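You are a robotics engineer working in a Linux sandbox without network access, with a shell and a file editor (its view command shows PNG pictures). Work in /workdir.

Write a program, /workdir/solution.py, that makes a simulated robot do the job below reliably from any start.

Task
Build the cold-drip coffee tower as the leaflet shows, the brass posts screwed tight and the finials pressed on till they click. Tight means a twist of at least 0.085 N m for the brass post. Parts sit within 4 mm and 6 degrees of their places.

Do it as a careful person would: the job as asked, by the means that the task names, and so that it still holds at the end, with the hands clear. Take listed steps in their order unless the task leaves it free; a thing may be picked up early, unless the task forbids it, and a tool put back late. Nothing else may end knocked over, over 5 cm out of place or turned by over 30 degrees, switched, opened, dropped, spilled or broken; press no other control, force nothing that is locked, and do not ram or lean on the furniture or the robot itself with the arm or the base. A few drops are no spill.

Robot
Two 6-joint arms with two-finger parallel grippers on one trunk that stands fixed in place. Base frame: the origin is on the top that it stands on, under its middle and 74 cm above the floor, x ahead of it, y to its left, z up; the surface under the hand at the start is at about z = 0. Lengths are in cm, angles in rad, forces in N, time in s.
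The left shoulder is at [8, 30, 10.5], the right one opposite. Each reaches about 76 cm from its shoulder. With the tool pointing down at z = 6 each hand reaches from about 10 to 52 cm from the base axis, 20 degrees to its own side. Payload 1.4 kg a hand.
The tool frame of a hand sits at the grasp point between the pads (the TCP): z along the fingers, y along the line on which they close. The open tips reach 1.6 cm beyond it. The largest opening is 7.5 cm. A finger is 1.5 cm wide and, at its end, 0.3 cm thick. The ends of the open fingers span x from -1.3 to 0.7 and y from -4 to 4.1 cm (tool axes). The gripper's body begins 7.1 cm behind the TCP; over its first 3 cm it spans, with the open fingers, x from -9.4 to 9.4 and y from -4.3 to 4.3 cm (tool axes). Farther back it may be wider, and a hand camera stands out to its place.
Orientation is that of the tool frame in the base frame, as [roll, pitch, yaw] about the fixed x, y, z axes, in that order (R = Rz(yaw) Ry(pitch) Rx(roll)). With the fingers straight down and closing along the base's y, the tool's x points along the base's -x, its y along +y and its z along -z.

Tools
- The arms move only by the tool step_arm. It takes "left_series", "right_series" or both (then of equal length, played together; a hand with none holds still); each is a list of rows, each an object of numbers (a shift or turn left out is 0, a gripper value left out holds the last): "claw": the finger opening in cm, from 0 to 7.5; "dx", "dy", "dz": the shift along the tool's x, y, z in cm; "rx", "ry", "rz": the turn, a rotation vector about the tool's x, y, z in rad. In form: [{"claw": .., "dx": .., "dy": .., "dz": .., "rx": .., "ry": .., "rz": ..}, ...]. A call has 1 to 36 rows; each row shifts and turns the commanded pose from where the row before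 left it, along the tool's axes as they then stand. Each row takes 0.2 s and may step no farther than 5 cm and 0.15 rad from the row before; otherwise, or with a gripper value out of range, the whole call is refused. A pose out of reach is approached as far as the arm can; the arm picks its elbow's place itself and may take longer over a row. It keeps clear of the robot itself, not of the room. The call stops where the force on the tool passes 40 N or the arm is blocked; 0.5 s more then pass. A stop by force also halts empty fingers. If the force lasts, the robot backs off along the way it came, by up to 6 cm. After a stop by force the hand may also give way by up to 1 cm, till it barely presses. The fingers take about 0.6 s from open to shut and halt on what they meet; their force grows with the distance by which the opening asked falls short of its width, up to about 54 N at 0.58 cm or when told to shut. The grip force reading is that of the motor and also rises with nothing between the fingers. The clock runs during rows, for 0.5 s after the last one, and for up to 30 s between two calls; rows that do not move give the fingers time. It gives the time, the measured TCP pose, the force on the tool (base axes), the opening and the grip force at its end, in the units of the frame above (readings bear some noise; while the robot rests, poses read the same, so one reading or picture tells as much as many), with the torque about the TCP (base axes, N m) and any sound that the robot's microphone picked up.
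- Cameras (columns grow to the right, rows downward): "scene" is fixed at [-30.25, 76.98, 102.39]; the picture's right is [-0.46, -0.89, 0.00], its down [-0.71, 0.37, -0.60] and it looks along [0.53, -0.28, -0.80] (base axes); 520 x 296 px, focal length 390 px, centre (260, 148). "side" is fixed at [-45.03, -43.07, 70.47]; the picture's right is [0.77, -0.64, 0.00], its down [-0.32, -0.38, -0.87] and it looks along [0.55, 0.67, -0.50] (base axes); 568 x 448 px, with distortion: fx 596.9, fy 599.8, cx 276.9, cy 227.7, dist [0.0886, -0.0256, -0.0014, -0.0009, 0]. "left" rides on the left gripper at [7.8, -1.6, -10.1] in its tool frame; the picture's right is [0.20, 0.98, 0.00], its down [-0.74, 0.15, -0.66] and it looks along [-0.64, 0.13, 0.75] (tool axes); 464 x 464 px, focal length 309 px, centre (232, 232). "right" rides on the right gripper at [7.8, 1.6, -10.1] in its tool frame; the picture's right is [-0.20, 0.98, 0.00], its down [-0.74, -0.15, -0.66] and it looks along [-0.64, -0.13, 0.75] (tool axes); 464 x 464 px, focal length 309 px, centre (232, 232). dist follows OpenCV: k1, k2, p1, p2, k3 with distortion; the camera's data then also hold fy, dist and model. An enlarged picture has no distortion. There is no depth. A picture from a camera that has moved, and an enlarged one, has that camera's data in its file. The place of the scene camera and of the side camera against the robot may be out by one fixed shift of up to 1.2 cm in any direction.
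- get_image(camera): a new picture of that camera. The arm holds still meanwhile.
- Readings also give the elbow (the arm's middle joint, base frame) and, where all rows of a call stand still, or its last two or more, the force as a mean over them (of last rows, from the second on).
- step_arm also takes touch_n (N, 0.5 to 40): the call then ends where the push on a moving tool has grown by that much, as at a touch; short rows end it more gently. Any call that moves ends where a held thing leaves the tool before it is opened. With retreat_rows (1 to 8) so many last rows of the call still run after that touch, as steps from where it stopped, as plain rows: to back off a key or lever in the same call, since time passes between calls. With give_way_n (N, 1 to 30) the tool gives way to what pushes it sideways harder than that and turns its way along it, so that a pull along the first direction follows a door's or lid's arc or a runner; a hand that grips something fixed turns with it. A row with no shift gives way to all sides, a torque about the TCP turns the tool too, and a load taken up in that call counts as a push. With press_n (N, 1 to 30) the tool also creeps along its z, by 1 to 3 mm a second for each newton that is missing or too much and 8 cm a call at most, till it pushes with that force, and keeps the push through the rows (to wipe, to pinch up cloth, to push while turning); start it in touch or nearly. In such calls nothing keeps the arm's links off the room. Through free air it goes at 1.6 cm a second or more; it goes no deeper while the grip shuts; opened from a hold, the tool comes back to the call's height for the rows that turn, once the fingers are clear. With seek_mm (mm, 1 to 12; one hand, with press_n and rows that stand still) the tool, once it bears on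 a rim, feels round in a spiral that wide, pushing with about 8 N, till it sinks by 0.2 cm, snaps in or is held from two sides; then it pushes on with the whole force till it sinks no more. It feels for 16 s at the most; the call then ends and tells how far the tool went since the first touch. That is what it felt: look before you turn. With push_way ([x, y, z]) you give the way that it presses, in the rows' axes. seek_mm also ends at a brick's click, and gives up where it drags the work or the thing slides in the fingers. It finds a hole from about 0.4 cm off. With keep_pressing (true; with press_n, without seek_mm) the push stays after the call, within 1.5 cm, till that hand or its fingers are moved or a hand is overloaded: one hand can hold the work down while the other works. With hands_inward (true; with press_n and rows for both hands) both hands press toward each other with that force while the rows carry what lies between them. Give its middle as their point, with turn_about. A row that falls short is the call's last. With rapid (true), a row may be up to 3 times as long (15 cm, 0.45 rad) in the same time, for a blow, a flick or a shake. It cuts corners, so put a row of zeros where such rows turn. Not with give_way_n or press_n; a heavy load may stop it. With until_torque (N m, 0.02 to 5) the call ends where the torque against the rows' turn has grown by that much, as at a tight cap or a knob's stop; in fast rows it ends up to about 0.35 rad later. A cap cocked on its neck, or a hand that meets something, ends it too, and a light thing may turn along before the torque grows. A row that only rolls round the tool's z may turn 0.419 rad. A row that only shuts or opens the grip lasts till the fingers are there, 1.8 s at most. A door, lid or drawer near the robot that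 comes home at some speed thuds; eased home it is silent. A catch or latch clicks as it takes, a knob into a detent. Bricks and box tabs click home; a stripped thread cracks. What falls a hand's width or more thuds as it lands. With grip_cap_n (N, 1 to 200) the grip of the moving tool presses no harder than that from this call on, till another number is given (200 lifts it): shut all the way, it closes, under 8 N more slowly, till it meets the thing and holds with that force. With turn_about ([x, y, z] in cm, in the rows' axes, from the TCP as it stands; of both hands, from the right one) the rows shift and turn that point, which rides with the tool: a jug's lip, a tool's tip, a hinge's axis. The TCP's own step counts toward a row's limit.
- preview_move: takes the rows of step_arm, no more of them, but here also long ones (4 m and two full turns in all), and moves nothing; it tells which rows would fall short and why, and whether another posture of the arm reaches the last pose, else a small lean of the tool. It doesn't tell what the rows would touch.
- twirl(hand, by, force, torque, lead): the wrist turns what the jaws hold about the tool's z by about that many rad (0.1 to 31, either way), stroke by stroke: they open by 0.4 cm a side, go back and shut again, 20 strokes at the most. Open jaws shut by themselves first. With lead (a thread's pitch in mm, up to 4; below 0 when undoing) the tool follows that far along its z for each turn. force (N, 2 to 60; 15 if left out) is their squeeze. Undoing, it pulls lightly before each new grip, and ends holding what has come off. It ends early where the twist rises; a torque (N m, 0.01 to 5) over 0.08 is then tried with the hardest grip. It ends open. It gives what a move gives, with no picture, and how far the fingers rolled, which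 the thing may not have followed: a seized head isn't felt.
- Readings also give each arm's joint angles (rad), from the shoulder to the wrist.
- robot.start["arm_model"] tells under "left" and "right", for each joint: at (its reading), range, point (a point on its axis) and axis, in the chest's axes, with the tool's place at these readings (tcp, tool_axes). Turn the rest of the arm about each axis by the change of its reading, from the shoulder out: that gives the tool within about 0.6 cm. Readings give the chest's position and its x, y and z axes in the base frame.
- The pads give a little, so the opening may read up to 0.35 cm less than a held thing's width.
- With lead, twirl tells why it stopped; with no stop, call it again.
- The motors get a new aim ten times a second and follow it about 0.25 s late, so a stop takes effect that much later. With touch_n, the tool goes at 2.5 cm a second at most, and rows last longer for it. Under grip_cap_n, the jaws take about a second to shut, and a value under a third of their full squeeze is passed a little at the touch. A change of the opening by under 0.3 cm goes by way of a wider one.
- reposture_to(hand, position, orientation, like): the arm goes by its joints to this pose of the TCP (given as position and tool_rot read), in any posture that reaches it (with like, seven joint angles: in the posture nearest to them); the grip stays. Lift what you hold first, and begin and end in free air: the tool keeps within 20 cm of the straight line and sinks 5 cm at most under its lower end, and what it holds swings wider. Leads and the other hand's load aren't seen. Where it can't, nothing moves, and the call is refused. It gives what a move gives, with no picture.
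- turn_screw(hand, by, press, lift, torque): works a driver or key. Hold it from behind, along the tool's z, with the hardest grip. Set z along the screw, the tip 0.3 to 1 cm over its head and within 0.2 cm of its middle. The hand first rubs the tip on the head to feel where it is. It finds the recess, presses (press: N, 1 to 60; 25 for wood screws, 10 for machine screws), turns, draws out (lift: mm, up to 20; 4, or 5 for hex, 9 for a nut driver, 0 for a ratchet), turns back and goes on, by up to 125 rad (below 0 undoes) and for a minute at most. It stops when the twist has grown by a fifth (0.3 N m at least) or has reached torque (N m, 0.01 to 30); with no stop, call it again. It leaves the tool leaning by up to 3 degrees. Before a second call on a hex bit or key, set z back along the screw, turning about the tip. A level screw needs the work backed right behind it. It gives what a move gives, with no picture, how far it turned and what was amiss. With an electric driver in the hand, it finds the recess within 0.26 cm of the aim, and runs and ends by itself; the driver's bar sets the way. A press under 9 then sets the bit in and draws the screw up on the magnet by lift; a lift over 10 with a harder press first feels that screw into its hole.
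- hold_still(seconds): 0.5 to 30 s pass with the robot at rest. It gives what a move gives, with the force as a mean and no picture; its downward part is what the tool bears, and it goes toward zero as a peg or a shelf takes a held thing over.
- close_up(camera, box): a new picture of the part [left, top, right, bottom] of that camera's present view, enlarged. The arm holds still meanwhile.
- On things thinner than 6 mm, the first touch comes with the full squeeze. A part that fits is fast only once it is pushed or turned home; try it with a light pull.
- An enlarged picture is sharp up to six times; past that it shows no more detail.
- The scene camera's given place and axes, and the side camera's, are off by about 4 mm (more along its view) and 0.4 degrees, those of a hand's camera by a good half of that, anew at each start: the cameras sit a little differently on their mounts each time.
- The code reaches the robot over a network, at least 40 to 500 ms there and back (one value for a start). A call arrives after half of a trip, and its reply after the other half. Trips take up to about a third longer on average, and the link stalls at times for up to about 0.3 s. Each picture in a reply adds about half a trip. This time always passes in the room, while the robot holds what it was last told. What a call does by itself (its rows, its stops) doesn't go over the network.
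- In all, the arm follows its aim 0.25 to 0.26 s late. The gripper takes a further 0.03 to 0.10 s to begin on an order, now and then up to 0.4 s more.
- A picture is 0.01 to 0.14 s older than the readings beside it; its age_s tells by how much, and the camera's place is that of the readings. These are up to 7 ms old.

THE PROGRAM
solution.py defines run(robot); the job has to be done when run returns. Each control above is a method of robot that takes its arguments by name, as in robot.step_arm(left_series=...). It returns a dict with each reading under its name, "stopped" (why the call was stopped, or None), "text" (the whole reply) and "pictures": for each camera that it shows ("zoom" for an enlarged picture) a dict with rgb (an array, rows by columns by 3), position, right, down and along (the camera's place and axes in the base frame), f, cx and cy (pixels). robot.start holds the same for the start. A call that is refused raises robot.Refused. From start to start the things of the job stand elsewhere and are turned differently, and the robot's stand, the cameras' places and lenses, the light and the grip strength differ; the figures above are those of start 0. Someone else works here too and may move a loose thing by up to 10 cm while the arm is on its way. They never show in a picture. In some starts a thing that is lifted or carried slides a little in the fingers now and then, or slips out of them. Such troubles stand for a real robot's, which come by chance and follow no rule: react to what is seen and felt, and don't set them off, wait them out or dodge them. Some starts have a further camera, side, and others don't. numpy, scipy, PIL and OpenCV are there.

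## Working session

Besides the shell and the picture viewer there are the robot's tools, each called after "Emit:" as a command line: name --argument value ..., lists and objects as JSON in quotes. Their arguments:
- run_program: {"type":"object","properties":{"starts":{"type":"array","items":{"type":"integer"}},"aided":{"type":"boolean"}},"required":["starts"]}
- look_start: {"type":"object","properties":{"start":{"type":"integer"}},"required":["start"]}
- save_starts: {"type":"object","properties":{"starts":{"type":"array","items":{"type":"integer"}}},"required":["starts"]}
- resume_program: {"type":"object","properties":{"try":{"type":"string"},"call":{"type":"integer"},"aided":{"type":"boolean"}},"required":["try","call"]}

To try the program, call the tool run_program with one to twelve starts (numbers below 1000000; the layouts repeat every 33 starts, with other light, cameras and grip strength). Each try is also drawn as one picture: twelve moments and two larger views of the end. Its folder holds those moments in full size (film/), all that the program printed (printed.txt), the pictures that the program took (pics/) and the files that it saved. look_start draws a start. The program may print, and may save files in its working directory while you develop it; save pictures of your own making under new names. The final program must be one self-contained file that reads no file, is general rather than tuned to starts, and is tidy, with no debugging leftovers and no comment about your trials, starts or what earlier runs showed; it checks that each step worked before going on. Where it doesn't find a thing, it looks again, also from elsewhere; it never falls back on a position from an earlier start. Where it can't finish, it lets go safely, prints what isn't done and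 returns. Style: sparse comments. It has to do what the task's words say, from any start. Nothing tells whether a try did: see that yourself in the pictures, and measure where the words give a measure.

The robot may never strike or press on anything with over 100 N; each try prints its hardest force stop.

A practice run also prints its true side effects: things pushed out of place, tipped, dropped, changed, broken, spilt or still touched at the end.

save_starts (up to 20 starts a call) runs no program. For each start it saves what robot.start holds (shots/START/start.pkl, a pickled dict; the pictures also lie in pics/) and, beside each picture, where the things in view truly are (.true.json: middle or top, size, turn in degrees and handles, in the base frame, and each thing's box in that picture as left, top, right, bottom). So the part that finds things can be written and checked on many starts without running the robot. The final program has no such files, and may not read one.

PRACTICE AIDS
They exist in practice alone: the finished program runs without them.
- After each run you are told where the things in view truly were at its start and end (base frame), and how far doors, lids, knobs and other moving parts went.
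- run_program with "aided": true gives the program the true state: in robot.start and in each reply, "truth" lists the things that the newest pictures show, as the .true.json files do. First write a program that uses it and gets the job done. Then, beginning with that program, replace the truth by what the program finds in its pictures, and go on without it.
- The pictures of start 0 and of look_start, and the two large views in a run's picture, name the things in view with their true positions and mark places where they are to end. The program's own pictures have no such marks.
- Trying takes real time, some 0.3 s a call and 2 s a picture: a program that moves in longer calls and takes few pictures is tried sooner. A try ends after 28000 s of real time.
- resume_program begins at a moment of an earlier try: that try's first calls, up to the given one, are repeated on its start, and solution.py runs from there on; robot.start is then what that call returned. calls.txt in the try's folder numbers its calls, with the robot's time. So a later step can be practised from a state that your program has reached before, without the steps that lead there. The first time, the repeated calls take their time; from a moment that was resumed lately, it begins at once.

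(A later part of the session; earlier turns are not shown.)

```bash
cd /workdir; cat src/d_see.py src/e_plan.py
```

```text
# ---------------------------------------------------------------- finding things

# log(red / green), log(blue / green) and log(green), each against the table's: the mean and the spread
GLASS, STEEL = ((-0.11, 0.01, -0.28), (0.05, 0.07, 0.35)), ((0.01, -0.08, -0.25), (0.06, 0.16, 0.55))
BRASS, WALNUT = ((0.36, -1.4, -0.55), (0.18, 0.45, 0.45)), ((0.43, -0.48, -0.6), (0.13, 0.16, 0.45))
COLOURS = {
    'base': WALNUT, 'deck': WALNUT, 'brass': BRASS, 'valve': BRASS, 'finial': BRASS, 'filter': STEEL, 'spreader': STEEL,
    'beaker': GLASS, 'narrow': GLASS, 'wide': GLASS, 'lid': ((0.24, -0.44, -0.07), (0.08, 0.14, 0.3)),
    'black': ((0.05, -0.05, -1.8), (0.25, 0.25, 0.5)), 'collar': ((0.03, -0.05, -1.1), (0.1, 0.18, 0.55)),
}
STANDS_AT = {'deck': 1.4, **{kind: place[2] for kind, place in RACK}}
STEP, CELL = 0.3, 16
CORNER = np.array([-10.0, -72.0])
CELLS = np.array(list(itertools.product(range(18), range(35))))
SPOTS = np.c_[CORNER + (CELLS + 0.5) * CELL * STEP, np.full(len(CELLS), 1.0)]


def tint(rgb):
    logs = np.log(rgb + 6)
    return np.stack([logs[..., 0] - logs[..., 1], logs[..., 2] - logs[..., 1], logs[..., 1]], -1)


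def unhidden(X, eye, blocks, margin):
    clear = np.ones(len(X), bool)
    for block, M in blocks:
        A = inverse(M)
        clear[clear] = ~block.hides(apply(A, X[clear]), apply(A, eye), margin)
    return clear


def inner_points(kind):
    _, _, z0, z1, r, _, bore, _ = max(SHAPES[kind], key=lambda s: s[4] * (s[3] - s[2] + s[4] + s[6]))
    if kind == 'valve':
        return np.outer([2, 3.5, 5, 6.5, 7.9, 8.6], UP)
    if z1 - z0 > r:
        return np.c_[circle(0.3 * r, 8), np.linspace(z0, z1, 10)[1:-1]]
    return np.c_[circle((r + max(bore, 0.3 * r)) / 2, 8), np.full(8, z1)]


class Scan:
    """How well each kind of part, standing at each point of the table, fits one picture."""

    def __init__(self, picture, blocks, table, wanted):
        self.picture, self.C, self.table = picture, picture.camera.pose(), table
        eye = self.C[:3, 3]
        pixels = np.stack(np.meshgrid(*[np.arange(0, n, 6) + 3.0 for n in picture.size]), -1)
        clear = unhidden(picture.on_plane(pixels.reshape(-1, 2), 1.0), eye, blocks, 0.2).reshape(pixels.shape[:2])
        self.clear = np.kron(clear, np.ones((6, 6), bool))[:picture.size[1], :picture.size[0]] & picture.known
        self.clear[[0, -1]] = self.clear[:, [0, -1]] = False
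        uv, depth = picture.project(SPOTS, self.C)
        reach = 4 * picture.focal[0] / np.maximum(depth, 5)
        near = (np.abs(uv - picture.size / 2) < picture.size / 2 + reach[:, None]).all(1)
        self.cells = np.flatnonzero(wanted & near & (depth > 5) & (depth < 0.3 * picture.focal[0]))
        self.maps, self.tints = {}, tint(picture.smooth) - table

    def likeness(self, kind, x, y):
        mean, sigma = np.float32(COLOURS[kind])
        return np.exp(-0.3 * (((self.tints[y, x] - mean) / sigma) ** 2).sum(-1))

    def pixels(self, places, offsets):
        K = np.c_[np.diag(self.picture.focal), self.picture.centre]
        K = np.vstack([K, UP]) @ self.C[:3, :3].T
        h = np.float32(K @ (places - self.C[:3, 3]).T)[:, :, None] + np.float32(K @ offsets.T)[:, None]
        depth = np.maximum(h[2], 1)
        return [np.clip(h[k] / depth, 0, self.picture.size[k] - 1).astype(int) for k in (0, 1)]

    def colour(self, kind, places):
        x, y = self.pixels(places, inner_points(kind))
        seen = self.clear[y, x]
        return (self.likeness(kind, x, y) * seen).sum(1) / np.maximum(seen.sum(1), 0.6 * seen.shape[1])

    def scores(self, kind):
        if kind not in self.maps:
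            self.maps[kind] = scores = np.zeros((CELLS.max(0) + 1) * CELL, np.float32)
            grid = np.array(list(itertools.product(range(CELL), repeat=2)))
            for cell in self.cells:
                index = CELLS[cell] * CELL + grid
                places = np.c_[CORNER + index * STEP, np.full(len(index), STANDS_AT.get(kind, 0))]
                colour = self.colour(kind, places)
                likely = colour > 0.2
                if likely.any():
                    scores[tuple(index[likely].T)] = self.edges(kind, places[likely]) * np.sqrt(colour[likely])
        return self.maps[kind]

    def edges(self, kind, places):
        middle = places.mean(0)
        eye = self.C[:3, 3] - middle
        X, way = outline(kind, eye, norm(eye), 0.12 * max(RADIUS[kind], 2) + 0.1)
        shown = ~hidden_by(kind, X, eye) & (norm(X[:, :2], axis=1) > 6 if RADIUS[kind] > 6 else True)
        X, way = X[shown], way[shown]
        along = self.picture.project(middle + X + 0.01 * way, self.C)[0] - self.picture.project(middle + X, self.C)[0]
        scale = 2 ** int(np.clip(np.log2(STEP * self.picture.focal[0] / norm(eye) / 1.6), 0, 2))
        maps = self.picture.edge_maps(scale)
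        x, y = self.pixels(places, X)
        seen = self.clear[y, x]
        strength = maps[direction_bin(along[:, ::-1] * [-1, 1]), np.minimum(y // scale, maps.shape[1] - 1),
                        np.minimum(x // scale, maps.shape[2] - 1)]
        return (strength * seen).sum(1) / np.maximum(seen.sum(1), 0.75 * len(X))

    def peaks(self, kind, count):
        scores = self.scores(kind)
        index = np.argwhere((scores > 0.25) & (scores == cv2.dilate(scores, np.ones((9, 9)))))
        index = index[np.argsort(-scores[tuple(index.T)])[:count]]
        return [at((*(CORNER + i * STEP), STANDS_AT.get(kind, 0))) for i in index]

    def rack_poses(self, members):
        """The best fitting pose of the rack with these (kind, place) on it."""
        maps = {kind: cv2.dilate(self.scores(kind), np.ones((2, 2))) for kind in {kind for kind, _ in members}}
        poses = np.array([at((*peak[:2, 3], 0), yaw) @ at((-place[0], -place[1], 0)) for kind, place in members
                          for peak in self.peaks(kind, 4) for yaw in np.arange(0, 360, 2) * DEG])
        if not len(poses):
            return []
        total = 0
        for kind, place in members:
            index = np.round(((poses @ np.r_[place, 1])[:, :2] - CORNER) / STEP).astype(int)
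            total = total + maps[kind][tuple(np.clip(index, 0, np.array(maps[kind].shape) - 1).T)]
        return [poses[np.argmax(total)]] if total.max() > 0.25 * len(members) else []


# ---------------------------------------------------------------- keeping clear

def surface(kind):
    rings = []
    for x, y, z0, z1, r0, r1, bore, _ in SHAPES[kind]:
        wall = [(r0 + (r1 - r0) * u, z0 + (z1 - z0) * u) for u in np.linspace(0, 1, int(z1 - z0 + 1.9))]
        top = [(r, z1) for r in np.arange(bore, r1 - 0.2, 1.3)]
        rings += [np.c_[[x, y] + circle(r, n), np.full(n, z)] for r, z in wall + top for n in [int(6 * r + 5)]]
    return np.vstack(rings)


def hull_of(kind):
    return Block([(*p, z) for s in SHAPES[kind] for z in s[2:4] for p in s[:2] + circle(s[4] * 1.02, 16)])


SURFACE, HULL = {kind: surface(kind) for kind in SHAPES}, {kind: hull_of(kind) for kind in SHAPES}
PLATES = np.array([(x, y * s, 0.5) for x in range(2, 10) for y in range(20, 41) for s in (1, -1)], float)
MAST_BALLS = np.array([(*p, z, 0.9) for r, z in ((4.7, 1), (4.7, 2.5), (4.7, 4), (3.6, 6), (2.6, 8)) for p in circle(r, 22)]
                      + [(*p, 3.0) for p in np.linspace((1, 0, 8), (-16, 0, 55), 40)] + [(*p, 2.5) for p in MAST[2].samples])
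PROBES = np.array([(0, 0, 8), (9, 0, -11), (-9, 0, -7), (0, 7, 0), (0, -7, 0)], float)
FOLDED = np.array([0, -0.15, -0.85, 1.25, 0, 0])
PARKS = [np.array([swing, *fold, 0, 0]) for swing in np.arange(-105, 106, 15) * DEG
         for fold in (FOLDED[1:4], (-0.2, -0.2, 1.4), (-0.3, 0.15, 1.4), (-0.6, 0.2, 1.3))]
ROOMY, FAR, CRUISE = 1.8, 5.0, 7.4


def robot_points(blocks):
    return np.vstack([apply(M, block.samples) for block, M in blocks])


class Space:
    """What one arm has to keep clear of: the things, the table, the rest of the robot and the fence."""

    def __init__(self, arm, things, robot, fence, spare):
        self.arm, self.side, self.fence, self.spare = arm, arm.side, fence, spare
        self.points = np.vstack([things, robot, MAST_BALLS[:, :3]])
        self.radii = np.r_[np.zeros(len(things)), np.full(len(robot), 2.0), MAST_BALLS[:, 3]]
        self.squares = (self.points ** 2).sum(1)
        self.stand, self.offsets = arm.errors(links(arm.side, arm.q))
        self.to_arm = inverse(self.stand)

    def frames(self, q):
        return [self.stand @ M for M in links(self.side, q + self.offsets)]

    def aim(self, M):
        q = joints_for(self.side, self.to_arm @ M)
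        return None if q is None or leeway(q - self.offsets) < self.spare else q - self.offsets

    def body(self, q):
        """Points on the moving pieces of the arm."""
        pieces = arm_blocks(self.side, self.frames(q), OPEN)
        return robot_points(pieces[:-4] + pieces[-3:])

    def rooms(self, q, width, load=None, ground=0.0):
        """How far the arm and its load, a (kind, pose in the tool's frame), are from things, fence and ground."""
        frames = self.frames(q)
        pieces = arm_blocks(self.side, frames, width)
        hand = pieces[:-4] + ([(HULL[load[0]], frames[6] @ load[1])] if load else [])
        pieces, least = hand + pieces[-3:], FAR
        corners = [apply(M, block.corners) for block, M in pieces]
        beyond = (np.vstack(corners)[:, :2] @ self.fence[:, :2].T + self.fence[:, 2]).max()
        own = np.vstack([self.arm.foot - np.outer(range(-2, 10, 2), UP), apply(frames[1], np.outer(range(4, 28, 3), UP))])
        centres = np.array([M[:3, :3] @ block.centre + M[:3, 3] for block, M in pieces])
        squares = self.squares - 2 * centres @ self.points.T + (centres ** 2).sum(1)[:, None]
        for k, (block, M) in enumerate(pieces):
            near = np.flatnonzero(squares[k] < (block.radius + least + 3) ** 2)
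            if len(near):
                least = min(least, (block.distance((self.points[near] - M[:3, 3]) @ M[:3, :3]) - self.radii[near]).min())
            if k < len(hand):
                least = min(least, block.distance((own - M[:3, 3]) @ M[:3, :3]).min() - 5)
        return np.array([least, 6.5 - beyond, np.vstack(corners[:-3] + corners[-1:])[:, 2].min() - ground])

    def clearance(self, *posture):
        return self.rooms(*posture).min()

    def column(self, M, pivot, heights, plumb):
        """Tool poses and joint angles straight up from M. Above plumb the tool may lean about pivot to stay in reach."""
        way, lean = [], 0.0
        for height in heights:
            while (q := self.aim(pose := raised(about(pivot, -lean * M[:3, 1]) @ M, height))) is None:
                lean += 3 * DEG
                if height <= plumb or lean > 40 * DEG:
                    return None
            way.append((pose, q))
        return way

    def route(self, goal, width, load=None, ground=0.0):
        """A clear path from where the arm stands, as a list of joint angles, or None."""
        def probes(q):
            return apply(links(self.side, q)[6], PROBES)

        def gap(a, b):
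            return norm(a - b, axis=-1).max(-1)

        def spare(q):
            if leeway(q) < min(leeway(start) - 0.02, 0):
                return -1
            needed = np.full(3, ROOMY)
            for rooms, p in ends:
                away = gap(probes(q), p)
                needed = np.minimum(needed, np.maximum(rooms + 0.15 * away, np.minimum(rooms + (0.6 * away, 0, 0), 0.4)) - 0.3)
            return (self.rooms(q, width, load, ground) - needed).min()

        def free(a, b):
            length = sum(itertools.starmap(gap, itertools.pairwise(probes(q) for q in np.linspace(a, b, 5)))) + 1e-6
            if length > 8 and spare((a + b) / 2) < 0:
                return False
            u = 0.5 / length
            while u < 1:
                room = spare(a + u * (b - a))
                if room < 0:
                    return False
                u += (room + 0.9) / length
            return True

        def shortened(path):
            for i, j in sorted(itertools.combinations(range(len(path)), 2), key=lambda pair: pair[0] - pair[1]):
                if j > i + 1 and free(path[i], path[j]):
                    return shortened(path[:i + 1] + path[j:])
            return path

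        start = self.arm.q
        ends = [(self.rooms(q, width, load, ground), probes(q)) for q in (start, goal)]
        if ends[1][0][0] < 0:
            return None
        if free(start, goal):
            return [start, goal]
        rng, trees = np.random.default_rng(0), [[[start]], [[goal]]]
        for turn in range(700):
            tree, other = trees[turn % 2], trees[1 - turn % 2]
            stem = tree[rng.integers(len(tree))] if turn % 3 else [start + rng.random() * (goal - start)]
            q = self.near(stem[-1], rng, 3 + 14 * rng.random())
            if q is None or spare(q) < 0.2:
                continue
            stem = min(tree, key=lambda path: travel(path[-1], q))
            if free(stem[-1], q):
                tree.append(stem + [q])
                link = min(other, key=lambda path: travel(path[-1], q))
                if free(q, link[-1]):
                    path = tree[-1] + link[::-1]
                    return shortened(path[::-1] if turn % 2 else path)
        return None

    def near(self, q, rng, distance):
        """A random pose near that of q, mostly higher up and nearer to the foot."""
        M = self.frames(q)[6]
        inward = unit((self.arm.foot - M[:3, 3]) * [1, 1, 0])
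        shift = distance * (0.55 * rng.normal(size=3) + 0.6 * UP + 0.3 * inward)
        M = at(shift) @ about(M[:3, 3], UP * rng.normal() * distance * 0.025) @ M
        way = self.column(about(M[:3, 3], M[:3, 1] * rng.normal() * distance * 0.015) @ M, M[:3, 3], [0], -1)
        return way and way[0][1]


def leeway(q):
    """How far the joints are from their limits, from a stretched arm and from postures where two axes fall in line."""
    pitch = q[1] + q[2]
    wrist = 2 + UPPER_ARM * np.sin(q[1]) + FOREARM @ (np.cos(pitch), 0, np.sin(pitch)) + WRIST * np.cos(pitch + q[3])
    return min(slack(q), (wrist - 5.8) / 20, 1.41 - abs(q[4]), 0.7 * (q[2] + 1.23))


def travel(a, b):
    return norm((a - b) * [1.3, 1.3, 1, 0.7, 0.6, 0.5])


def paced(side, path, step, turn):
    """Joint angles, one for each row, at most step cm and turn rad apart and slower where a leg begins and ends.

    Each leg of the path is given by its end or by all of its points."""
    rows, last = [], path[0]
    for leg in path[1:]:
        leg = np.vstack([last, leg]) if np.ndim(leg) == 2 else np.linspace(last, leg, 9)
        poses = [links(side, q)[6] for q in leg]
        steps = [max(norm(B[:3, 3] - A[:3, 3]) / step, norm(rotvec(A[:3, :3].T @ B[:3, :3])) / turn, 1e-6)
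                 for A, B in itertools.pairwise(poses)]
        total = sum(steps)
        shares = np.r_[0.5, np.ones(int(total)), 0.5, 0.2] if total > 0.6 else np.ones(1)
        marks = np.cumsum(shares) / shares.sum() * total
        rows += list(np.array([np.interp(marks, np.r_[0, np.cumsum(steps)], angles) for angles in leg.T]).T)
        last = leg[-1]
    return rows
```

```bash
cd /workdir; cat src/f_bench.py
```

```text
# ---------------------------------------------------------------- the bench

class Trouble(Exception):
    """Something did not go as planned."""


class Blocked(Trouble):
    """A move was stopped."""


class Part(Node):
    """A part that is missing, loose, held or built."""

    def __init__(self, est, kind):
        super().__init__(est, kind, np.eye(4), np.ones(6))
        self.state, self.ever_seen, self.matched, self.doubts, self.sharpest, self.fits = 'missing', False, False, 0, np.inf, {}
        self.width, self.way, self.turned, self.sightings = 0.0, None, 0.0, 0

    def middle(self):
        return apply(self.pose(), UP * HEIGHT[self.kind] / 2)


LOOSE_KINDS = ['base', 'deck', 'deck', 'collar', 'lid', *GLASSES, 'spreader', 'filter', 'finial', 'finial', 'finial']
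ALIKE = {kind: family for family in (GLASSES, ('spreader', 'filter')) for kind in family}
BOLTED = ('base', 'deck')
SLIDE = np.array([0.5, 0.04, 0.5, 1.5 * DEG, 7 * DEG, 1.5 * DEG])
REACHED = (SPOTS[:, 0] > -5) & (np.min([norm(SPOTS[:, :2] - foot_of(side)[:2], axis=1) for side in SIDES], 0) < 68)


def trial(picture, M, members, others, blocks, yaw=0):
    """Fits (kind, place) members of a frame near M to one picture, apart from the estimate. Returns outlines and pose."""
    est, picture = Filter(), copy.copy(picture)
    picture.camera = Node(est, 'camera', picture.camera.pose(), np.zeros(6))
    holder = Node(est, 'holder', M, spread(1.5, 0.03, 0.3, yaw))
    nodes = [Node(est, kind, at(place), spread(0.05, 0, 0, 0), holder) for kind, place in members]

    def outlines():
        hiding = others + [(node, node.pose()) for node in nodes]
        return [line for line in (Outline(picture, node, hiding, blocks) for node in nodes) if len(line.uv) >= 8]

    return fit_outlines(est, outlines, (est.x.copy(), est.P.copy()), (4, 3))[0], holder.pose()


def bolt_yaw(picture, part, others, blocks):
    """The turn of the base or a deck at which its three studs or holes fit best, or None if that is not plain."""
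    M, C = part.pose(), picture.camera.pose()
    eye, yaws, scores = C[:3, 3], np.arange(0, 360, 1.5) * DEG, []
    _, _, z0, z1, r, _, _, _ = SHAPES[part.kind][-1]
    if z1 > z0:
        across = unit(np.cross(UP, eye - M[:3, 3]))
        offsets = np.array([s * r * across + z * UP for s in (1, -1) for z in np.linspace(z0 + 0.15, z1 - 0.15, 4)])
        way = np.tile(UP, (8, 1))
    else:
        offsets, way = np.c_[circle(r, 8), np.full(8, z1)], np.c_[circle(1, 8)[:, ::-1] * [-1, 1], np.zeros(8)]
    X = (M[:3, 3] + 5.5 * np.c_[np.cos(yaws), np.sin(yaws), 0 * yaws][:, None] + offsets).reshape(-1, 3)
    uv = picture.project(X, C)[0]
    along = picture.project(X + 0.01 * np.tile(way, (len(yaws), 1)), C)[0] - uv
    seen = picture.inside(uv) & unhidden(X, eye, blocks, 0.2)
    for other, N in others:
        if other is not part:
            seen &= ~hidden_by(other.kind, apply(inverse(N), X), apply(inverse(N), eye))
    x, y = np.clip(uv, 0, picture.size - 1).astype(int).T
    strength = np.where(seen, picture.edge_maps(1)[direction_bin(along[:, ::-1] * [-1, 1]), y, x], 0)
    scores = strength.reshape(3, -1, 8).mean(2).sum(0)
    best = np.argmax(scores)
    rival = scores[np.abs(wrap(yaws[:len(scores)] - yaws[best], 120 * DEG)) > 12 * DEG].max()
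    return yaws[best] if scores[best] > max(0.9, 1.5 * rival) else None


class Bench:
    """What is known of the robot and the things, and the ways to move and to look."""

    def __init__(self, robot):
        self.robot, self.est = robot, Filter()
        self.arms = {side: Arm(self.est, side, robot.start) for side in SIDES}
        self.parts = [Part(self.est, kind) for kind in LOOSE_KINDS + [kind for kind, _ in RACK]]
        self.rack, self.base = Part(self.est, 'rack'), self.parts[0]
        self.in_rack = dict(zip(self.parts[len(LOOSE_KINDS):], RACK))
        self.cameras, self.views, self.table, self.rests, self.clicked = {}, {}, {}, [], False
        for name, data in robot.start['pictures'].items():
            self.add_camera(name, data)
        self.unseen = np.ones(len(SPOTS))
        self.rng = np.random.default_rng(0)
        self.known_free = [(x, 30 * s) for x in (-14, 6) for s in (1, -1)]
        self.known_free += [p for arm in self.arms.values() for p in arm.foot[:2] + circle(6, 8)]
        self.known_free += [p for arm in self.arms.values() for p in arm.position()[:2] + circle(4, 8)]

    def add_camera(self, name, data):
        if name in SIDES:
            local, sigma = inverse(self.arms[name].reading) @ camera_pose(data), [0.15, 0.15, 0.3, 0.005, 0.004, 0.004]
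        else:
            local, sigma = camera_pose(data), spread(0.9, 0.9, 0.4, 0.4)
        self.cameras[name] = Node(self.est, 'camera', local, sigma, self.arms.get(name))
        self.views[name] = Picture(self.cameras[name], data)

    def known(self):
        return [part for part in self.parts if part.state != 'missing']

    def missing(self):
        return [part for part in self.parts if part.state == 'missing']

    def blocks(self):
        return [piece for arm in self.arms.values() for piece in arm.blocks()] + [(block, np.eye(4)) for block in MAST]

    def other(self, arm):
        return self.arms['left' if arm.side == 'right' else 'right']

    # -------- moving

    def space(self, arm, without=(), alone=False, spare=0.06, coming=()):
        """What the arm has to keep clear of; if alone, the other arm is taken to have made way."""
        things = [part for part in self.parts + [self.rack] if part.ever_seen and part.state != 'held']
        points = [apply(part.pose(), SURFACE[part.kind]) for part in things if part not in without]
        other = self.other(arm)
        robot = robot_points(zip(LINK_BLOCKS[:3], links(other.side, FOLDED)) if alone else other.blocks())
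        discs = [part.position()[:2] + circle(max(RADIUS[part.kind], 4), 8) for part in things]
        fence = ConvexHull(np.vstack(discs + [self.known_free])).equations
        return Space(arm, np.vstack([*points, *self.rests, *coming, PLATES]), robot, fence, spare)

    def ground(self):
        """The height to travel above, since things may have been moved or not yet found."""
        return max([CRUISE] + [HEIGHT[part.kind] + STANDS_AT.get(part.kind, 0) for part in self.missing()])

    def call(self, name, **arguments):
        reply = getattr(self.robot, name)(**arguments)
        self.clicked |= any('heard' in line and ('snap' in line or 'click' in line) for line in reply['text'].splitlines())
        for arm in self.arms.values():
            arm.read(reply)
        return reply

    def play(self, arm, path, step=4.3, turn=0.135, claw=None, free=True, rest=0, **options):
        """Moves through the joint angles of path. Returns why it was stopped, if that was asked for by options."""
        rows = arm.rows(paced(arm.side, [arm.q] + list(path), step, turn)) + [{'dx': 0.0}] * rest
        if claw is not None:
            rows[0]['claw'] = float(claw)
        for chunk in np.array_split(np.array(rows), (len(rows) + 35) // 36):
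            reply = self.call('step_arm', **{arm.side + '_series': list(chunk)}, **options)
            if reply['stopped'] or 'out of reach' in reply['text']:
                arm.lose_command()
                self.check_load(arm)
                if options and reply['stopped']:
                    return reply['stopped']
                raise Blocked(f'the {arm.side} arm was stopped: {reply["stopped"] or "out of reach"}')
        self.check_load(arm)
        if free and norm((arm.reading - arm.expected)[:3, 3]) < (1.0 if arm.free_moves > 1 else 2.5):
            arm.learn_command()
        return None

    def check_load(self, arm):
        part = arm.load
        if part and arm.width < 0.5 * part.width:
            where = part.position()
            arm.load, part.state = None, 'missing'
            part.reset(None, at((*where[:2], 0)), spread(5, 0.03, 0.3, 0))
            raise Trouble(f'the {part.kind} slipped out of the fingers')

    def claw(self, arm, opening, force=None):
        self.call('step_arm', **{arm.side + '_series': [{'claw': float(opening)}]}, **({'grip_cap_n': force} if force else {}))

    def follow(self, arm, poses, step=1.5, turn=0.1, **options):
        """Moves the tool through true poses, on straight lines."""
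        path, A = [], arm.pose()
        for B in poses:
            count = int(max(norm((B - A)[:3, 3]) / step, norm(rotvec(A[:3, :3].T @ B[:3, :3])) / turn) * 2) + 1
            path += [arm.aim(between(A, B, u)) for u in np.linspace(0, 1, count + 1)[1:]]
            A = B
        if any(q is None or slack(q) < -0.01 for q in path):
            raise Trouble(f'a pose is out of the {arm.side} arm\'s reach')
        return self.play(arm, [np.array(path)], step, turn, **options)

    def go(self, arm, goal, opening=None):
        """Moves to the joint angles goal by a clear way."""
        load = arm.load and (arm.load.kind, arm.load.relative())
        path = self.space(arm).route(goal, opening or arm.width, load, self.ground())
        if path is None:
            raise Trouble(f'no clear way for the {arm.side} arm')
        if opening and opening < arm.width - 1:
            self.claw(arm, opening)
        self.play(arm, path[1:], claw=opening)

    def make_way(self, arm, points):
        """Parks the arm away from these points, unless it is well away from them."""
        def room(q):
            return tree.query(space.body(q), distance_upper_bound=18)[0].min().clip(0, 18)

        space, tree = self.space(arm), KDTree(points)
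        present = room(arm.q)
        if present > 12:
            return
        goals = [(room(q), q) for q in PARKS if space.clearance(q, arm.width, None, self.ground()) > ROOMY]
        goals = [(travel(q, arm.q) - 5 * np.log1p(gap), q) for gap, q in goals if gap > 1.1 * present]
        for _, q in sorted(goals, key=lambda goal: goal[0])[:4]:
            with contextlib.suppress(Trouble):
                return self.go(arm, q)

    # -------- looking

    def snap(self, name, box=None):
        if box is None:
            return self.robot.get_image(camera=name)['pictures'][name]
        return self.robot.close_up(camera=name, box=[int(round(edge)) for edge in box])['pictures']['zoom']

    def look(self, arm, points=None):
        """Looks with a hand's camera, at all that it sees or closely at these points."""
        box = None
        if points is not None:
            view = self.views[arm.side]
            uv = np.clip(view.project(points)[0], 0, view.size)
            size = np.clip(np.ptp(uv, axis=0).max(), view.size.min() / 2.5, view.size.min())
            corner = np.clip((uv.min(0) + uv.max(0) - size) / 2, 0, view.size - size)
            box = np.r_[corner, corner + size] if size < 0.8 * view.size.min() else None
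        data = self.snap(arm.side, box)
        if arm.side not in self.cameras:
            self.add_camera(arm.side, data)
        return self.study(arm.side, data)

    def overview(self, name, weights):
        """Looks over the table in enlarged pictures of a fixed camera."""
        view = self.views[name]
        uv, depth = view.project(SPOTS + 2 * UP)
        wanted = view.inside(uv, 0) & (weights > 0.05 * weights.max()) & (depth > 10)
        if not wanted.any():
            return
        size = view.size / np.clip(np.median(depth[wanted]) / view.focal[0] / 0.14, 1.5, 4)
        low, high = np.maximum(uv[wanted].min(0) - 12, 0), np.minimum(uv[wanted].max(0) + 12, view.size)
        low = np.minimum(low, view.size - size)
        edges = [np.linspace(a, max(a, b - n), int(max(b - a - n, 0) / (n - 3) + 1.8)) for a, b, n in zip(low, high, size)]
        boxes = [np.r_[corner, corner + size] for corner in map(np.array, itertools.product(*edges))]
        tiles = [self.snap(name, box) for box in boxes if ((uv[wanted] > box[:2]) & (uv[wanted] < box[2:])).all(1).any()]
        if tiles:
            self.study(name, stitched(tiles))

    def study(self, name, data):
        """Corrects the estimate by a picture and finds in it what is missing or has moved. Returns the outlines by part."""
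        picture, est, blocks, known = Picture(self.cameras[name], data), self.est, self.blocks(), self.known()
        eye = picture.camera.position()
        coarseness = {part: norm(part.middle() - eye) / picture.focal[0] for part in known}
        if name in SIDES and self.arms[name].load:
            self.notice_slide(picture, self.arms[name].load, blocks)
        before, sure = (est.x.copy(), est.P.copy()), self.sure_of(picture.camera)
        lines = track(est, [(picture, part) for part in known if coarseness[part] < 0.3], known, blocks)
        plain, rejected = [line for line in lines if len(line.uv) > 0.7 * line.whole], False
        if not sure and sum(line.quality > 0.6 for line in lines) < max(2, 0.5 * len(plain)):
            est.x, est.P = before
            rejected = len(known) > 2
        for part in self.parts:
            part.matched = not rejected and any(line.part is part and line.quality >= 0.42 for line in lines)
            part.sightings += part.matched
        if rejected:
            return {}
        for line in plain:
            if line.part.state == 'loose' and coarseness[line.part] < 0.2:
                line.part.doubts = 0 if line.part.matched else line.part.doubts + 1
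        if any(part.matched for part in self.in_rack):
            for part in self.in_rack:
                part.doubts = 0
        wanted = [part for part in self.parts if part.state == 'missing' or any(line.part is part for line in plain) and part.doubts]
        if wanted:
            self.discover(name, picture, wanted, blocks)
        for part in self.known():
            if part.state == 'loose' and part.doubts > 1:
                self.lose(part)
            elif part.state == 'loose' and part.matched and (part.kind in ALIKE or part.kind in BOLTED):
                self.identify(picture, part, blocks)
        return {line.part: line for line in lines}

    def notice_slide(self, picture, part, blocks):
        """Lets a held part have slid in the fingers if that fits the picture better."""
        x, P, qualities = self.est.x, self.est.P, []
        for sigma in (0 * SLIDE, SLIDE):
            self.est.x, self.est.P = x.copy(), P.copy()
            part.loosen(sigma, at(PINCH))
            qualities.append(sum(line.quality for line in track(self.est, [(picture, part)], self.known(), blocks)))
        self.est.x, self.est.P = x, P
        if qualities[1] > qualities[0] + 0.04:
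            part.loosen(SLIDE, at(PINCH))

    def doubt(self, part):
        part.doubts += 1
        if part.doubts > 1:
            self.lose(part)

    def sure_of(self, camera):
        J = camera.jacobian()[3:]
        return np.trace(J @ self.est.P @ J.T) < (1.5 * DEG) ** 2

    def lose(self, part):
        for member in self.in_rack if part in self.in_rack else [part]:
            member.state, member.doubts, member.sharpest, member.way = 'missing', 0, np.inf, None
            member.ever_seen = member.sightings > 1
        self.unseen = np.maximum(self.unseen, 1 if part.ever_seen else 0.3)

    def discover(self, name, picture, wanted, blocks):
        def others():
            return [(part, part.pose()) for part in self.known() if part not in wanted]

        eye, (uv, depth) = picture.camera.position(), picture.project(SPOTS)
        shown = picture.inside(uv, 12) & (depth > 5) & REACHED
        shown[shown] = unhidden(SPOTS[shown], eye, blocks, 1.0)
        tints = tint(picture.smooth[tuple(uv[shown].astype(int).T[::-1])])
        tints = tints[(np.abs(tints[:, :2] - (0.08, -0.25)) < 0.15).all(1)]
        if len(tints) > 15:
            self.table[name] = np.median(tints, 0)
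        if name not in self.table:
            return
        scan, found = Scan(picture, blocks, self.table[name], REACHED), []
        racked = [part for part in self.in_rack if part in wanted]
        members = [self.in_rack[part] for part in racked]
        for M in scan.rack_poses(members) if racked else []:
            lines, M = trial(picture, M, members, others(), blocks, 5)
            if sum(line.quality > 0.6 for line in lines) >= max(0.55 * len(members), 1):
                self.rack.reset(None, M, spread(3, 0.03, 0.2, 5))
                self.rack.ever_seen = True
                for part in racked:
                    part.reset(self.rack, at(self.in_rack[part][1]), spread(0.08, 0.04, 0.6, 0))
                    part.state = 'loose'
                found += racked
                wanted = [part for part in wanted if part not in racked]
        sightings = []
        for kind in {kind for part in wanted if part not in self.in_rack for kind in ALIKE.get(part.kind, [part.kind])}:
            for peak in scan.peaks(kind, 7 if kind == 'finial' else 4):
                score = scan.scores(kind)[tuple(np.round((peak[:2, 3] - CORNER) / STEP).astype(int))]
                lines, M = trial(picture, peak, [(kind, (0, 0, 0))], others(), blocks)
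                if lines and lines[0].quality > 0.58 and lines[0].quality + score > 1.13 and len(lines[0].uv) > 0.55 * lines[0].whole:
                    sightings.append((lines[0].quality + score + (kind in BOLTED), kind, M))
        for _, kind, M in sorted(sightings, key=lambda sighting: -sighting[0]):
            fitting = [part for part in wanted if part not in self.in_rack and kind in ALIKE.get(part.kind, [part.kind])]
            taken = any(norm((N - M)[:2, 3]) < RADIUS[kind] + RADIUS[part.kind] - 0.5 for part, N in others() if part.state == 'loose')
            lines = trial(picture, M, [(kind, (0, 0, 0))], others(), blocks)[0] if fitting and not taken else []
            if lines and len(lines[0].uv) > 0.55 * lines[0].whole:
                part = min(fitting, key=lambda part: norm((part.pose() - M)[:2, 3]) if part.ever_seen else 12 + (part.kind != kind))
                if part.state == 'missing' or norm((part.pose() - M)[:2, 3]) < 15:
                    part.reset(None, at(M[:3, 3], yaw_of(part.pose())), spread(3, 0.03, 0.3, 0))
                    part.state, part.sharpest, part.fits = 'loose', np.inf, {kind: 1e-3}
                    self.relabel(part)
                    found.append(part)
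                    wanted = [other for other in wanted if other is not part]
        for part in found:
            part.ever_seen, part.matched, part.doubts = True, True, 0
        if found:
            track(self.est, [(picture, part) for part in found], self.known(), blocks, search=False)
        self.unseen[shown] *= 0.6
        shown &= picture.inside(uv, 3 * picture.focal[0] / np.maximum(depth[:, None], 5))
        shown[shown] = unhidden(SPOTS[shown], eye, blocks, 2.5)
        for part, M in others():
            shown[shown] = ~hidden_by(part.kind, apply(inverse(M), SPOTS[shown]), apply(inverse(M), eye), -1.0)
        self.unseen[shown] *= np.interp(norm(SPOTS[shown] - eye, axis=1) / picture.focal[0], (0.15, 0.3), (0.12, 1))

    def identify(self, picture, part, blocks):
        """Tells parts that look alike apart, and finds the turn of studs and holes, in the sharpest picture so far."""
        coarseness = max(norm(part.middle() - picture.camera.position()) / picture.focal[0], 0.06)
        if coarseness > 0.8 * part.sharpest:
            return
        others = [(other, other.pose()) for other in self.known() if other is not part]
        if part.kind in BOLTED:
            yaw = bolt_yaw(picture, part, others, blocks) if coarseness < 0.2 else None
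            if yaw is not None:
                turn = wrap(yaw - yaw_of(part.pose()), 120 * DEG)
                if part.sharpest == np.inf or abs(turn) > 3 * DEG:
                    part.reset(None, part.pose() @ at((0, 0, 0), turn), spread(1, 0.03, 0.3, 2.5))
                    track(self.est, [(picture, part)], self.known(), blocks, search=False)
                part.sharpest = coarseness
            return
        fits = {kind: trial(picture, part.pose(), [(kind, (0, 0, 0))], others, blocks)[0] for kind in ALIKE[part.kind]}
        if all(lines and len(lines[0].uv) > 0.7 * lines[0].whole for lines in fits.values()):
            part.sharpest, part.fits = coarseness, {kind: lines[0].quality / coarseness for kind, lines in fits.items()}
            self.relabel(part)

    def relabel(self, part):
        family = [other for other in self.parts if other.kind in ALIKE.get(part.kind, ()) and other.state in ('loose', 'missing')]
        kinds = [other.kind for other in family]
        gains = [[other.fits.get(kind, 0) for kind in kinds] for other in family]
        for other, k in zip(family, linear_sum_assignment(gains, maximize=True)[1] if family else []):
            if other.kind != kinds[k]:
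                other.kind = kinds[k]
                other.loosen(spread(0.5, 0, 0, 0))

    def likely(self):
        """How likely a missing part is at each spot of the table."""
        def near(parts, reach):
            around = np.array([part.position()[:2] for part in parts] or [(35, 0)])
            weights = REACHED * (np.exp(-(norm(SPOTS[:, None, :2] - around, axis=2).min(1) / reach) ** 2) + 0.01)
            return weights / weights.sum()

        weights = sum(near([part], 14) if part.ever_seen else near(self.known(), 22) for part in self.missing() or [self.base])
        for part in self.known():
            weights *= norm((SPOTS - part.position())[:, :2], axis=1) > RADIUS[part.kind] + 2 * (part in self.in_rack) + 1
        return 200 * weights * self.unseen

    def peek(self, arms, points, weights, farthest=60):
        """Takes a hand's camera to where it sees most of the weighted points, and looks."""
        def gain(arm, space, q, blocks):
            frames = space.frames(q)
            C = frames[6] @ self.cameras[arm.side].relative()
            uv, depth = self.views[arm.side].project(points, C)
            distance = norm(points - C[:3, 3], axis=1)
            shown = self.views[arm.side].inside(uv, 30) & (depth > 13) & (distance < farthest)
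            if blocks is None:
                shown &= uv[:, 1] < 0.62 * self.views[arm.side].size[1]
            else:
                shown[shown] = unhidden(points[shown], C[:3, 3], arm_blocks(arm.side, frames, arm.width) + blocks, 0.6)
            return weights[shown] @ (1.4 - distance[shown] / farthest) / (1 + 0.1 * travel(q, arm.q))

        choices, ground, weights = [], self.ground(), np.ones(len(points)) if weights is None else weights
        for arm in arms:
            space, goals = self.space(arm), []
            for a, r, z, turn, lean in self.rng.uniform((-2, 17, 12, -1.4, -0.1), (2, 36, 30, 1.4, 0.6), (500, 5)):
                goals.append(space.aim(hand_pose(arm.foot * [1, 1, 0] + rz(a) @ (r, 0, z), a + turn, lean)))
            goals = sorted((q for q in goals if q is not None), key=lambda q: -gain(arm, space, q, None))
            clear = itertools.islice((q for q in goals if space.clearance(q, arm.width, None, ground) > ROOMY + 0.5), 8)
            blocks = self.other(arm).blocks() + [(block, np.eye(4)) for block in MAST]
            choices += [(gain(arm, space, q, blocks), arm, q) for q in clear]
        for _, arm, q in sorted(choices, key=lambda choice: -choice[0])[:4]:
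            try:
                self.go(arm, q)
            except Trouble:
                continue
            return self.look(arm)
        return {}

    def search(self, done, patience=26):
        """Looks from one place after another till done(). Tells whether it came to that."""
        fixed = [name for name in self.cameras if name not in SIDES]
        for attempt in range(patience):
            if done():
                return True
            if attempt % 6 == 4:
                self.overview(fixed[(attempt // 6 + 1) % len(fixed)], self.likely())
            else:
                self.peek([arm for arm in self.arms.values() if not arm.load], SPOTS, self.likely())
        return done()

    def survey(self):
        """Finds all the parts and learns the errors of both arms."""
        for arm in self.arms.values():
            self.play(arm, [arm.q - (0, 0.22, 0, 0, 0, 0)], claw=OPEN)
        for name in self.cameras:
            if name not in SIDES and len(self.known()) < 10:
                self.overview(name, REACHED * (SPOTS[:, 0] < 66))
        for arm in self.arms.values():
            self.look(arm)
        for _ in range(2):
            for arm in self.arms.values():
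                known, spots = [part.middle() for part in self.known()], self.likely() * bool(self.missing())
                self.peek([arm], np.vstack([SPOTS] + known), np.r_[spots, np.full(len(known), 0.3 if self.sure_of(arm) else 5)], 70)
        self.search(lambda: not self.missing(), 14)
```

```bash
cd /workdir; cat src/g_grip.py; cat dev/wrap.py
```

```text
# ---------------------------------------------------------------- grips and places

# the height of the fingertips over the part's bottom, and its width between them
GRIPS = {
    'brass': (6.4, 1.7), 'black': (6.4, 1.7), 'valve': (7.55, 0.98), 'finial': (0.45, 1.8), 'filter': (2.85, 1.08),
    'collar': (0.8, 5.6), 'spreader': (0.8, 4.8), 'lid': (0.8, 5.8), 'beaker': (6.2, 5.6), 'narrow': (3.7, 4.8),
    'wide': (4.3, 5.8), 'deck': (0.15, 5.2),
}
# heights over the seat: where the part enters something, where it is let go, where it is free; and how far the fingers open
SEATS = {
    'brass': ([0.82], 0, 6.7, 1.6), 'beaker': ([1.15], 0, 14.0, 0.9), 'collar': ([0.7], 0, 7.3, 0.9),
    'deck': ([2.6], 0, 4.6, 2.0), 'narrow': ([1.55], 0, 5.0, 1.6), 'filter': ([4.8], 0.8, 6.6, 0.6),
    'spreader': ([0.7], 0, 2.8, 1.4), 'black': ([1.6], 0, 6.0, 1.4), 'finial': ([1.2], 0.2, 3.3, 1.4),
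    'wide': ([1.75], 0, 5.0, 1.4), 'valve': ([1.7], 0, 7.9, 1.4), 'lid': ([3.2, 0.7], 0, 4.8, 1.4),
}
TIPS = [(-0.6, 0, 1.6), (0.7, 0, 1.6)]
LEANS = np.array([-8, 0, 4, 10, 16, 22, 28, 34, 40, 45, 50, 56]) * DEG
HEADINGS = np.arange(0, 360, 6) * DEG
HOVER, THREAD, TOUCH, TIGHT = 0.45, 0.33, 8, 2.5


def grip_of(kind, lean, side=0):
    """The tool's pose in the frame of the part. A deck is held by its rim and its middle hole, on either side."""
    M = hand_pose((0, 0, 0), 0, lean)
    return at((-apply(M, PINCH)[0], 4.5 * side, GRIPS[kind][0] - apply(M, TIPS)[:, 2].min())) @ M


def grips_of(kind):
    if kind == 'deck':
        return [(lean, grip_of(kind, lean, side)) for lean in LEANS[1:] for side in (1, -1)]
    return [(lean, grip_of(kind, lean)) for lean in LEANS]


class Place:
    """Where a part rests, given in a parent's frame, and the way up from there."""

    def __init__(self, kind, parent, offset, way=None):
        self.kind, self.parent, self.offset = kind, parent, np.array(offset, float)
        self.entries, self.floor, self.top, gap = self.way = way or SEATS[kind]
        self.opening, self.plumb = min(GRIPS[kind][1] + gap, OPEN), self.entries[0] + HOVER + 0.1

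    def point(self):
        M = self.parent.pose() if self.parent else np.eye(4)
        return np.r_[apply(M, self.offset + UP * self.entries[-1])[:2], apply(M, self.offset)[2]]

    def heights(self):
        stages = np.linspace(self.floor, self.plumb, int(self.plumb / 2) + 2), np.linspace(self.plumb, self.top, int(self.top / 2) + 2)
        return np.r_[stages[0], stages[1][1:]]


def open_way(kind, z, depth):
    """The way up from a place that is not on the tower."""
    return [depth], 0, max(CRUISE + ROOMY - z, HEIGHT[kind] - GRIPS[kind][0] + ROOMY), 2.4


def place_of(part):
    return Place(part.kind, part, (0, 0, 0), part.way or open_way(part.kind, part.position()[2], 1.7 if part.parent else 0.3))


class Station:
    """One way for a hand to hold a part at a place and to rise from it."""

    def __init__(self, space, place, heading, grip, point=None, whim=0.0):
        self.space, self.arm, self.place, self.heading, self.grip = space, space.arm, place, heading, grip
        point, self.heights = place.point() if point is None else point, place.heights()
        M = at(point, heading - heading_of(grip)) @ grip
        self.way, self.cost = space.column(M, point, self.heights, place.plumb), np.inf
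        if self.way:
            self.poses, self.top = [pose for pose, _ in self.way], self.way[-1][1]
            q = self.way[0][1]
            self.leeway = min(leeway(q) for height, (_, q) in zip(self.heights, self.way) if height <= place.plumb)
            self.cost = (5 * max(0.2 - self.leeway, 0) + 0.25 * (q[4] ** 2 + q[5] ** 2) + (norm((point - self.arm.foot)[:2]) / 50) ** 2
                         + norm(rotvec(M[:3, :3].T @ self.poses[-1][:3, :3])) + TIGHT * (self.leeway < 0.08) + whim)
            if place.kind == 'finial' and place.way is SEATS['finial']:
                self.cost += 20 * max(0.06 - slack(pushing(q, space.frames(q), point, 18)), 0)

    def rooms(self):
        rooms = []
        for height, (_, q) in zip(self.heights, self.way or []):
            load = (self.place.kind, inverse(self.grip)) if height > self.place.plumb + 0.5 else None
            rooms.append(self.space.clearance(q, self.place.opening, load))
            if rooms[-1] < -0.1:
                break
        return np.array(rooms or [-1])

    def price(self):
        """The cost, with that of passing close to things."""
        least, short = self.rooms.min(), np.maximum(1.4 - self.rooms, 0) ** 2
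        return self.cost + 2 * short.mean() + 2 * short.max() + TIGHT * (least < 0.3) if least > 0.05 else np.inf

    def pose_at(self, height):
        k = np.interp(height, self.heights, range(len(self.heights)))
        return between(self.poses[int(k)], self.poses[int(np.ceil(k))], k % 1)

    def tight(self):
        return self.leeway < 0.08 or self.rooms.min() < 0.3


def stations(space, place, grip, headings, whim):
    """Those that are in reach, by their number among the headings."""
    point = place.point()
    facing = (np.abs(wrap(headings - bearing(space.side, point))) < 2.3) & (norm(point - space.arm.foot) < 80)
    found = {k: Station(space, place, headings[k], grip, point, whim()) for k in np.flatnonzero(facing)}
    return {k: station for k, station in found.items() if station.way}


def best_of(group, limit=np.inf):
    """The station with the least price, if that is under the limit."""
    best = None
    for station in sorted(group, key=lambda station: station.cost):
        if station.cost < limit and station.price < limit:
            best, limit = station, station.price
    return best


def best_pair(options):
    """Of (extra cost, stations to take at, stations to set down at) options, the cheapest two stations, or None."""
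    best, least = None, np.inf
    options = [(extra + min(s.cost for s in starts), extra, starts, ends) for extra, starts, ends in options if starts and ends]
    for bound, extra, starts, ends in sorted(options, key=lambda option: option[0] + min(s.cost for s in option[3])):
        end = best_of(ends, least - bound)
        start = end and best_of(starts, least - extra - end.price)
        if start:
            best, least = (start, end), extra + start.price + end.price
    return best


# ======== development wrapper ========
import pickle, sys, time, traceback, io, os, json
np.set_printoptions(precision=2, suppress=True, linewidth=200)
_G = globals()
CFG = dict(until=99, resume=None, views=True, calls=1000, pics=290, cpu=420); _T0 = [0]
#CFG#
_NAMES={'tall glass beaker':'beaker','beaker collar':'collar','narrow coffee glass':'narrow','stemmed steel filter':'filter','steel drip spreader':'spreader','wide water glass':'wide','wooden water lid':'lid','brass drip valve':'valve','round deck':'deck','black post':'black','brass post':'brass','brass finial':'finial'}
class _P(pickle.Pickler):
    def persistent_id(s, o):
        if isinstance(o, type) and _G.get(o.__name__) is o and o.__module__ == Bench.__module__: return o.__name__
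        if isinstance(o, Spy): return '@robot'
class _U(pickle.Unpickler):
    robot = None
    def persistent_load(s, n): return s.robot if n == '@robot' else _G[n]
def _dump(o, f):
    with open(f, 'wb') as h: _P(h).dump(o)
def _load(f, robot=None):
    u = _U(open(f, 'rb')); u.robot = robot; return u.load()
_LOG = [None]
def log(*a):
    if _LOG[0] is None: _LOG[0] = open('log.txt', 'w', buffering=1)
    _print(*a, file=_LOG[0])
_print = print
def print(*a):
    log('##', *a)
class Spy:
    def __init__(s, robot):
        s.r, s.start, s.Refused, s.n, s.t, s.truth, s.pics = robot, robot.start, robot.Refused, 0, 0, None, 0
    def __getattr__(s, name):
        def f(**kw):
            if s.n > CFG['calls'] or s.pics > CFG['pics'] or time.process_time() - _T0[0] > CFG['cpu']: raise KeyError('dev cap')
            r = getattr(s.r, name)(**kw); s.n += 1
            if 'time_s' in r: s.t = r['time_s']
            if name in ('get_image', 'close_up'): s.truth = r.get('truth'); s.pics += 1
            else:
                side = 'left' if 'left_series' in kw else 'right'
                extra = [l for l in r["text"].split("\n") if l and "joints allow" not in l and not l.startswith(('right_', 'left_', 'chest', 'time', 'truth'))]
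                rows = kw.get(side + '_series', [])
                log(f'   {s.n} t{s.t:.0f} {name[:4]} {side[0]} n{len(rows)}', 'claw %.1f' % rows[0]['claw'] if rows and 'claw' in rows[0] else '', {k: v for k, v in kw.items() if 'series' not in k} or '',
                    r[side + '_position'], 'F', r[side + '_contact_force'], 'Tz', r[side + '_wrist_torque'][2], 'w', r[side + '_width'], r[side + '_finger_force'], r['stopped'] or '', ' | '.join(extra)[:300])
            return r
        return f
def _draw(pic, lines, blocks=()):
    sc = 1.5 if pic.size.max() < 700 else 1
    im = cv2.resize(pic.rgb[:, :, ::-1], None, fx=sc, fy=sc, interpolation=cv2.INTER_CUBIC)
    im = np.ascontiguousarray(np.clip(255 * (np.clip(im, 0, 255) / 255.) ** 0.75, 0, 255).astype(np.uint8))
    for l in lines:
        for x, y in l.uv: cv2.circle(im, (int((x * sc - .5) * 16), int((y * sc - .5) * 16)), 9, (0, 255, 0) if l.quality > .42 else (0, 0, 255), -1, cv2.LINE_AA, 4)
        cv2.putText(im, '%s %.2f' % (l.part.kind[:5], l.quality), tuple(int(v) for v in np.clip(l.uv.max(0) * sc, 0, im.shape[1] - 70)), 0, 0.4, (255, 255, 0), 1)
    return im
def _true(b, part):
    c = [t for t in b.robot.truth or [] if _NAMES.get(t['name']) == part.kind]
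    c = [(norm(np.array(t['centre']) - apply(part.pose(), UP * (HEIGHT[part.kind] if part.kind != 'base' else 0) / 2)), t) for t in c]
    return min(c, key=lambda a: a[0])[1] if c else None
Picture.__getstate__ = lambda s: {k: v for k, v in s.__dict__.items() if k not in ('rgb', 'smooth', 'levels', 'known')}
def _ps(s, d): s.__dict__.update(d); s.known = np.ones(s.size[::-1], bool)
Picture.__setstate__ = _ps
def _pc(s):
    o = Picture.__new__(Picture); o.__dict__.update(s.__dict__); return o
Picture.__copy__ = _pc
_MOVES = []
_rows = Arm.rows
def rows(a, path):
    out = _rows(a, path); a.dbg = (a.q.copy(), np.array(path), joints_for(a.side, a.command)); return out
Arm.rows = rows
_play = Bench.play
def play(b, arm, path, *a, **k):
    out = _play(b, arm, path, *a, **k)
    _MOVES.append(dict(n=b.robot.n, side=arm.side, q0=arm.dbg[0], path=arm.dbg[1][-4:], cmd=arm.dbg[2], q=arm.q.copy(), F=arm.force, free=k.get('free', True), rest=k.get('rest', 0), stopped=out, load=arm.load and arm.load.kind, play=arm.play, expected=arm.expected, reading=arm.reading, moves=arm.free_moves)); arm.dbg = None
    return out
Bench.play = play
_study = Bench.study
def study(b, name, data):
    if CFG['views']:
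        os.makedirs('looks', exist_ok=True)
        _dump((b, name, dict(data, rgb=None) if name in SIDES else data, b.robot.pics, b.robot.truth), 'looks/%04d.pkl' % b.robot.n)
    t0 = time.process_time(); out = _study(b, name, data)
    log(f'   {b.robot.n} look {name} f{data["f"]:.0f} cpu{time.process_time() - t0:.1f}', ' '.join('%s%s:%.2f/%d' % (p.kind[:5], p.state[0].upper(), l.quality, 100 * len(l.uv) / l.whole) for p, l in out.items()) or 'REJECTED', 'MISSING' if b.missing() else '', *[p.kind for p in b.missing()])
    for p in out:
        if p.state == 'held' and (t := _true(b, p)): log('      held est-true', p.middle() - t['centre'], 'tilt est %.1f true' % (tilt_of(p.pose()) / DEG), t['tilt'], 'true', t['centre'])
    if CFG['views']:
        os.makedirs('views', exist_ok=True)
        cv2.imwrite('views/%04d.jpg' % b.robot.n, _draw(Picture(b.cameras[name], data), out.values()), [cv2.IMWRITE_JPEG_QUALITY, 80])
    return out
Bench.study = study
def _say(x):
    if isinstance(x, Station): return 'St(%s %s h%.0f lean%.0f cost%.1f at %s)' % (x.arm.side[0], x.place.kind, wrap(x.heading) / DEG, np.arccos(-x.grip[2, 2]) / DEG, x.price, x.place.point())
    if isinstance(x, Place): return 'Place(%s %s)' % (x.kind, x.point())
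    if isinstance(x, Part): return 'Part(%s %s tilt %.1f)' % (x.kind, x.position(), tilt_of(x.pose()) / DEG)
    if isinstance(x, Arm): return x.side
    if isinstance(x, (float, np.floating)): return '%.2f' % x
    if isinstance(x, tuple) and isinstance(x[-1], np.ndarray): return _say(x[0]) + str(x[1][[0, -1]] / DEG)
    if isinstance(x, (list, tuple)) and x and isinstance(x[0], Station): return '[%s .. %s]' % (_say(x[0]), _say(x[-1]))
    if isinstance(x, list) and x and isinstance(x[0], Place): return _say(x[0])
    if isinstance(x, (bool, int, str, type(None))) or isinstance(x, np.ndarray) and x.size < 4: return str(x)
    return ''
def _trace(cls, name, after=None):
    f = getattr(cls, name)
    def g(b, *a, **k):
        t0 = time.process_time()
        if after is not _off: log(f' > {name}', *map(_say, a))
        out = f(b, *a, **k)
        if after: log(f' < {name}', _say(out), after(b, *a), 'cpu%.1f' % (time.process_time() - t0))
        return out
    setattr(cls, name, g)
def _off(b, st, *a):
    p = st.arm.load
    return 'off %s h %.2f tilt %.1f' % (p.position() - st.place.point(), b.height_over(st), tilt_of(p.pose()) / DEG) if p else ''
for _n in ('take', 'set_down', 'tighten', 'put_aside', 'find_tower', 'peek', 'lose', 'press_home', 'carry'): _trace(Builder, _n)
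for _n in ('line_up', 'lower', 'twist'): _trace(Builder, _n, _off)
for _n in ('plan', 'plan_strokes'): _trace(Builder, _n, lambda *a: '')
_trace(Builder, 'confirm', lambda b, arm, p, pl, *a: 'miss %s tilt %.1f' % (p.relative()[:3, 3] - pl.offset, tilt_of(p.relative()) / DEG))
def run(robot):
    spy = Spy(robot); steps = list(LEAFLET); b = None
    try:
        if CFG['resume']:
            S = int(os.getcwd().split('start')[-1].split('_')[0]); run_, k = CFG['resume'][S]
            b, steps, spy.n = _load('/workdir/runs/%03d_start%d/ck%02d.pkl' % (run_, S, k), spy)
        else:
            b = Builder(spy); b.survey(); b.find_studs()
            log('SURVEY', spy.n, 't', spy.t, 'pics', spy.pics, 'cpu %.0f' % time.process_time(), *[_say(p) for p in b.parts], 'yaw %.1f' % (yaw_of(b.base.pose()) / DEG))
        while True:
            k = len(LEAFLET) - len(steps)
            _dump((b, steps, spy.n), 'ck%02d.pkl' % k)
            if not steps or k >= CFG['until']: break
            log(f'STEP {k} {steps[0]} call {spy.n} t {spy.t} cpu {time.process_time():.0f}')
            b.fit(b.seat_for(steps[0])); steps.pop(0)
    except (Trouble, robot.Refused) as trouble:
        log(traceback.format_exc()); _print('Stopped:', trouble)
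    except Exception:
        log(traceback.format_exc()); _print(traceback.format_exc()[-300:])
    try:
        if b and CFG['until'] > 20: b.leave()
    except Exception: log(traceback.format_exc())
    pickle.dump(_MOVES, open('moves.pkl', 'wb'))
    log('END', len(LEAFLET) - len(steps), 'calls', spy.n, 't', spy.t, 'cpu %.0f' % time.process_time())
    _print('steps', len(LEAFLET) - len(steps), 'calls', spy.n, 'pics', spy.pics, 'cpu %.0f' % time.process_time())
```

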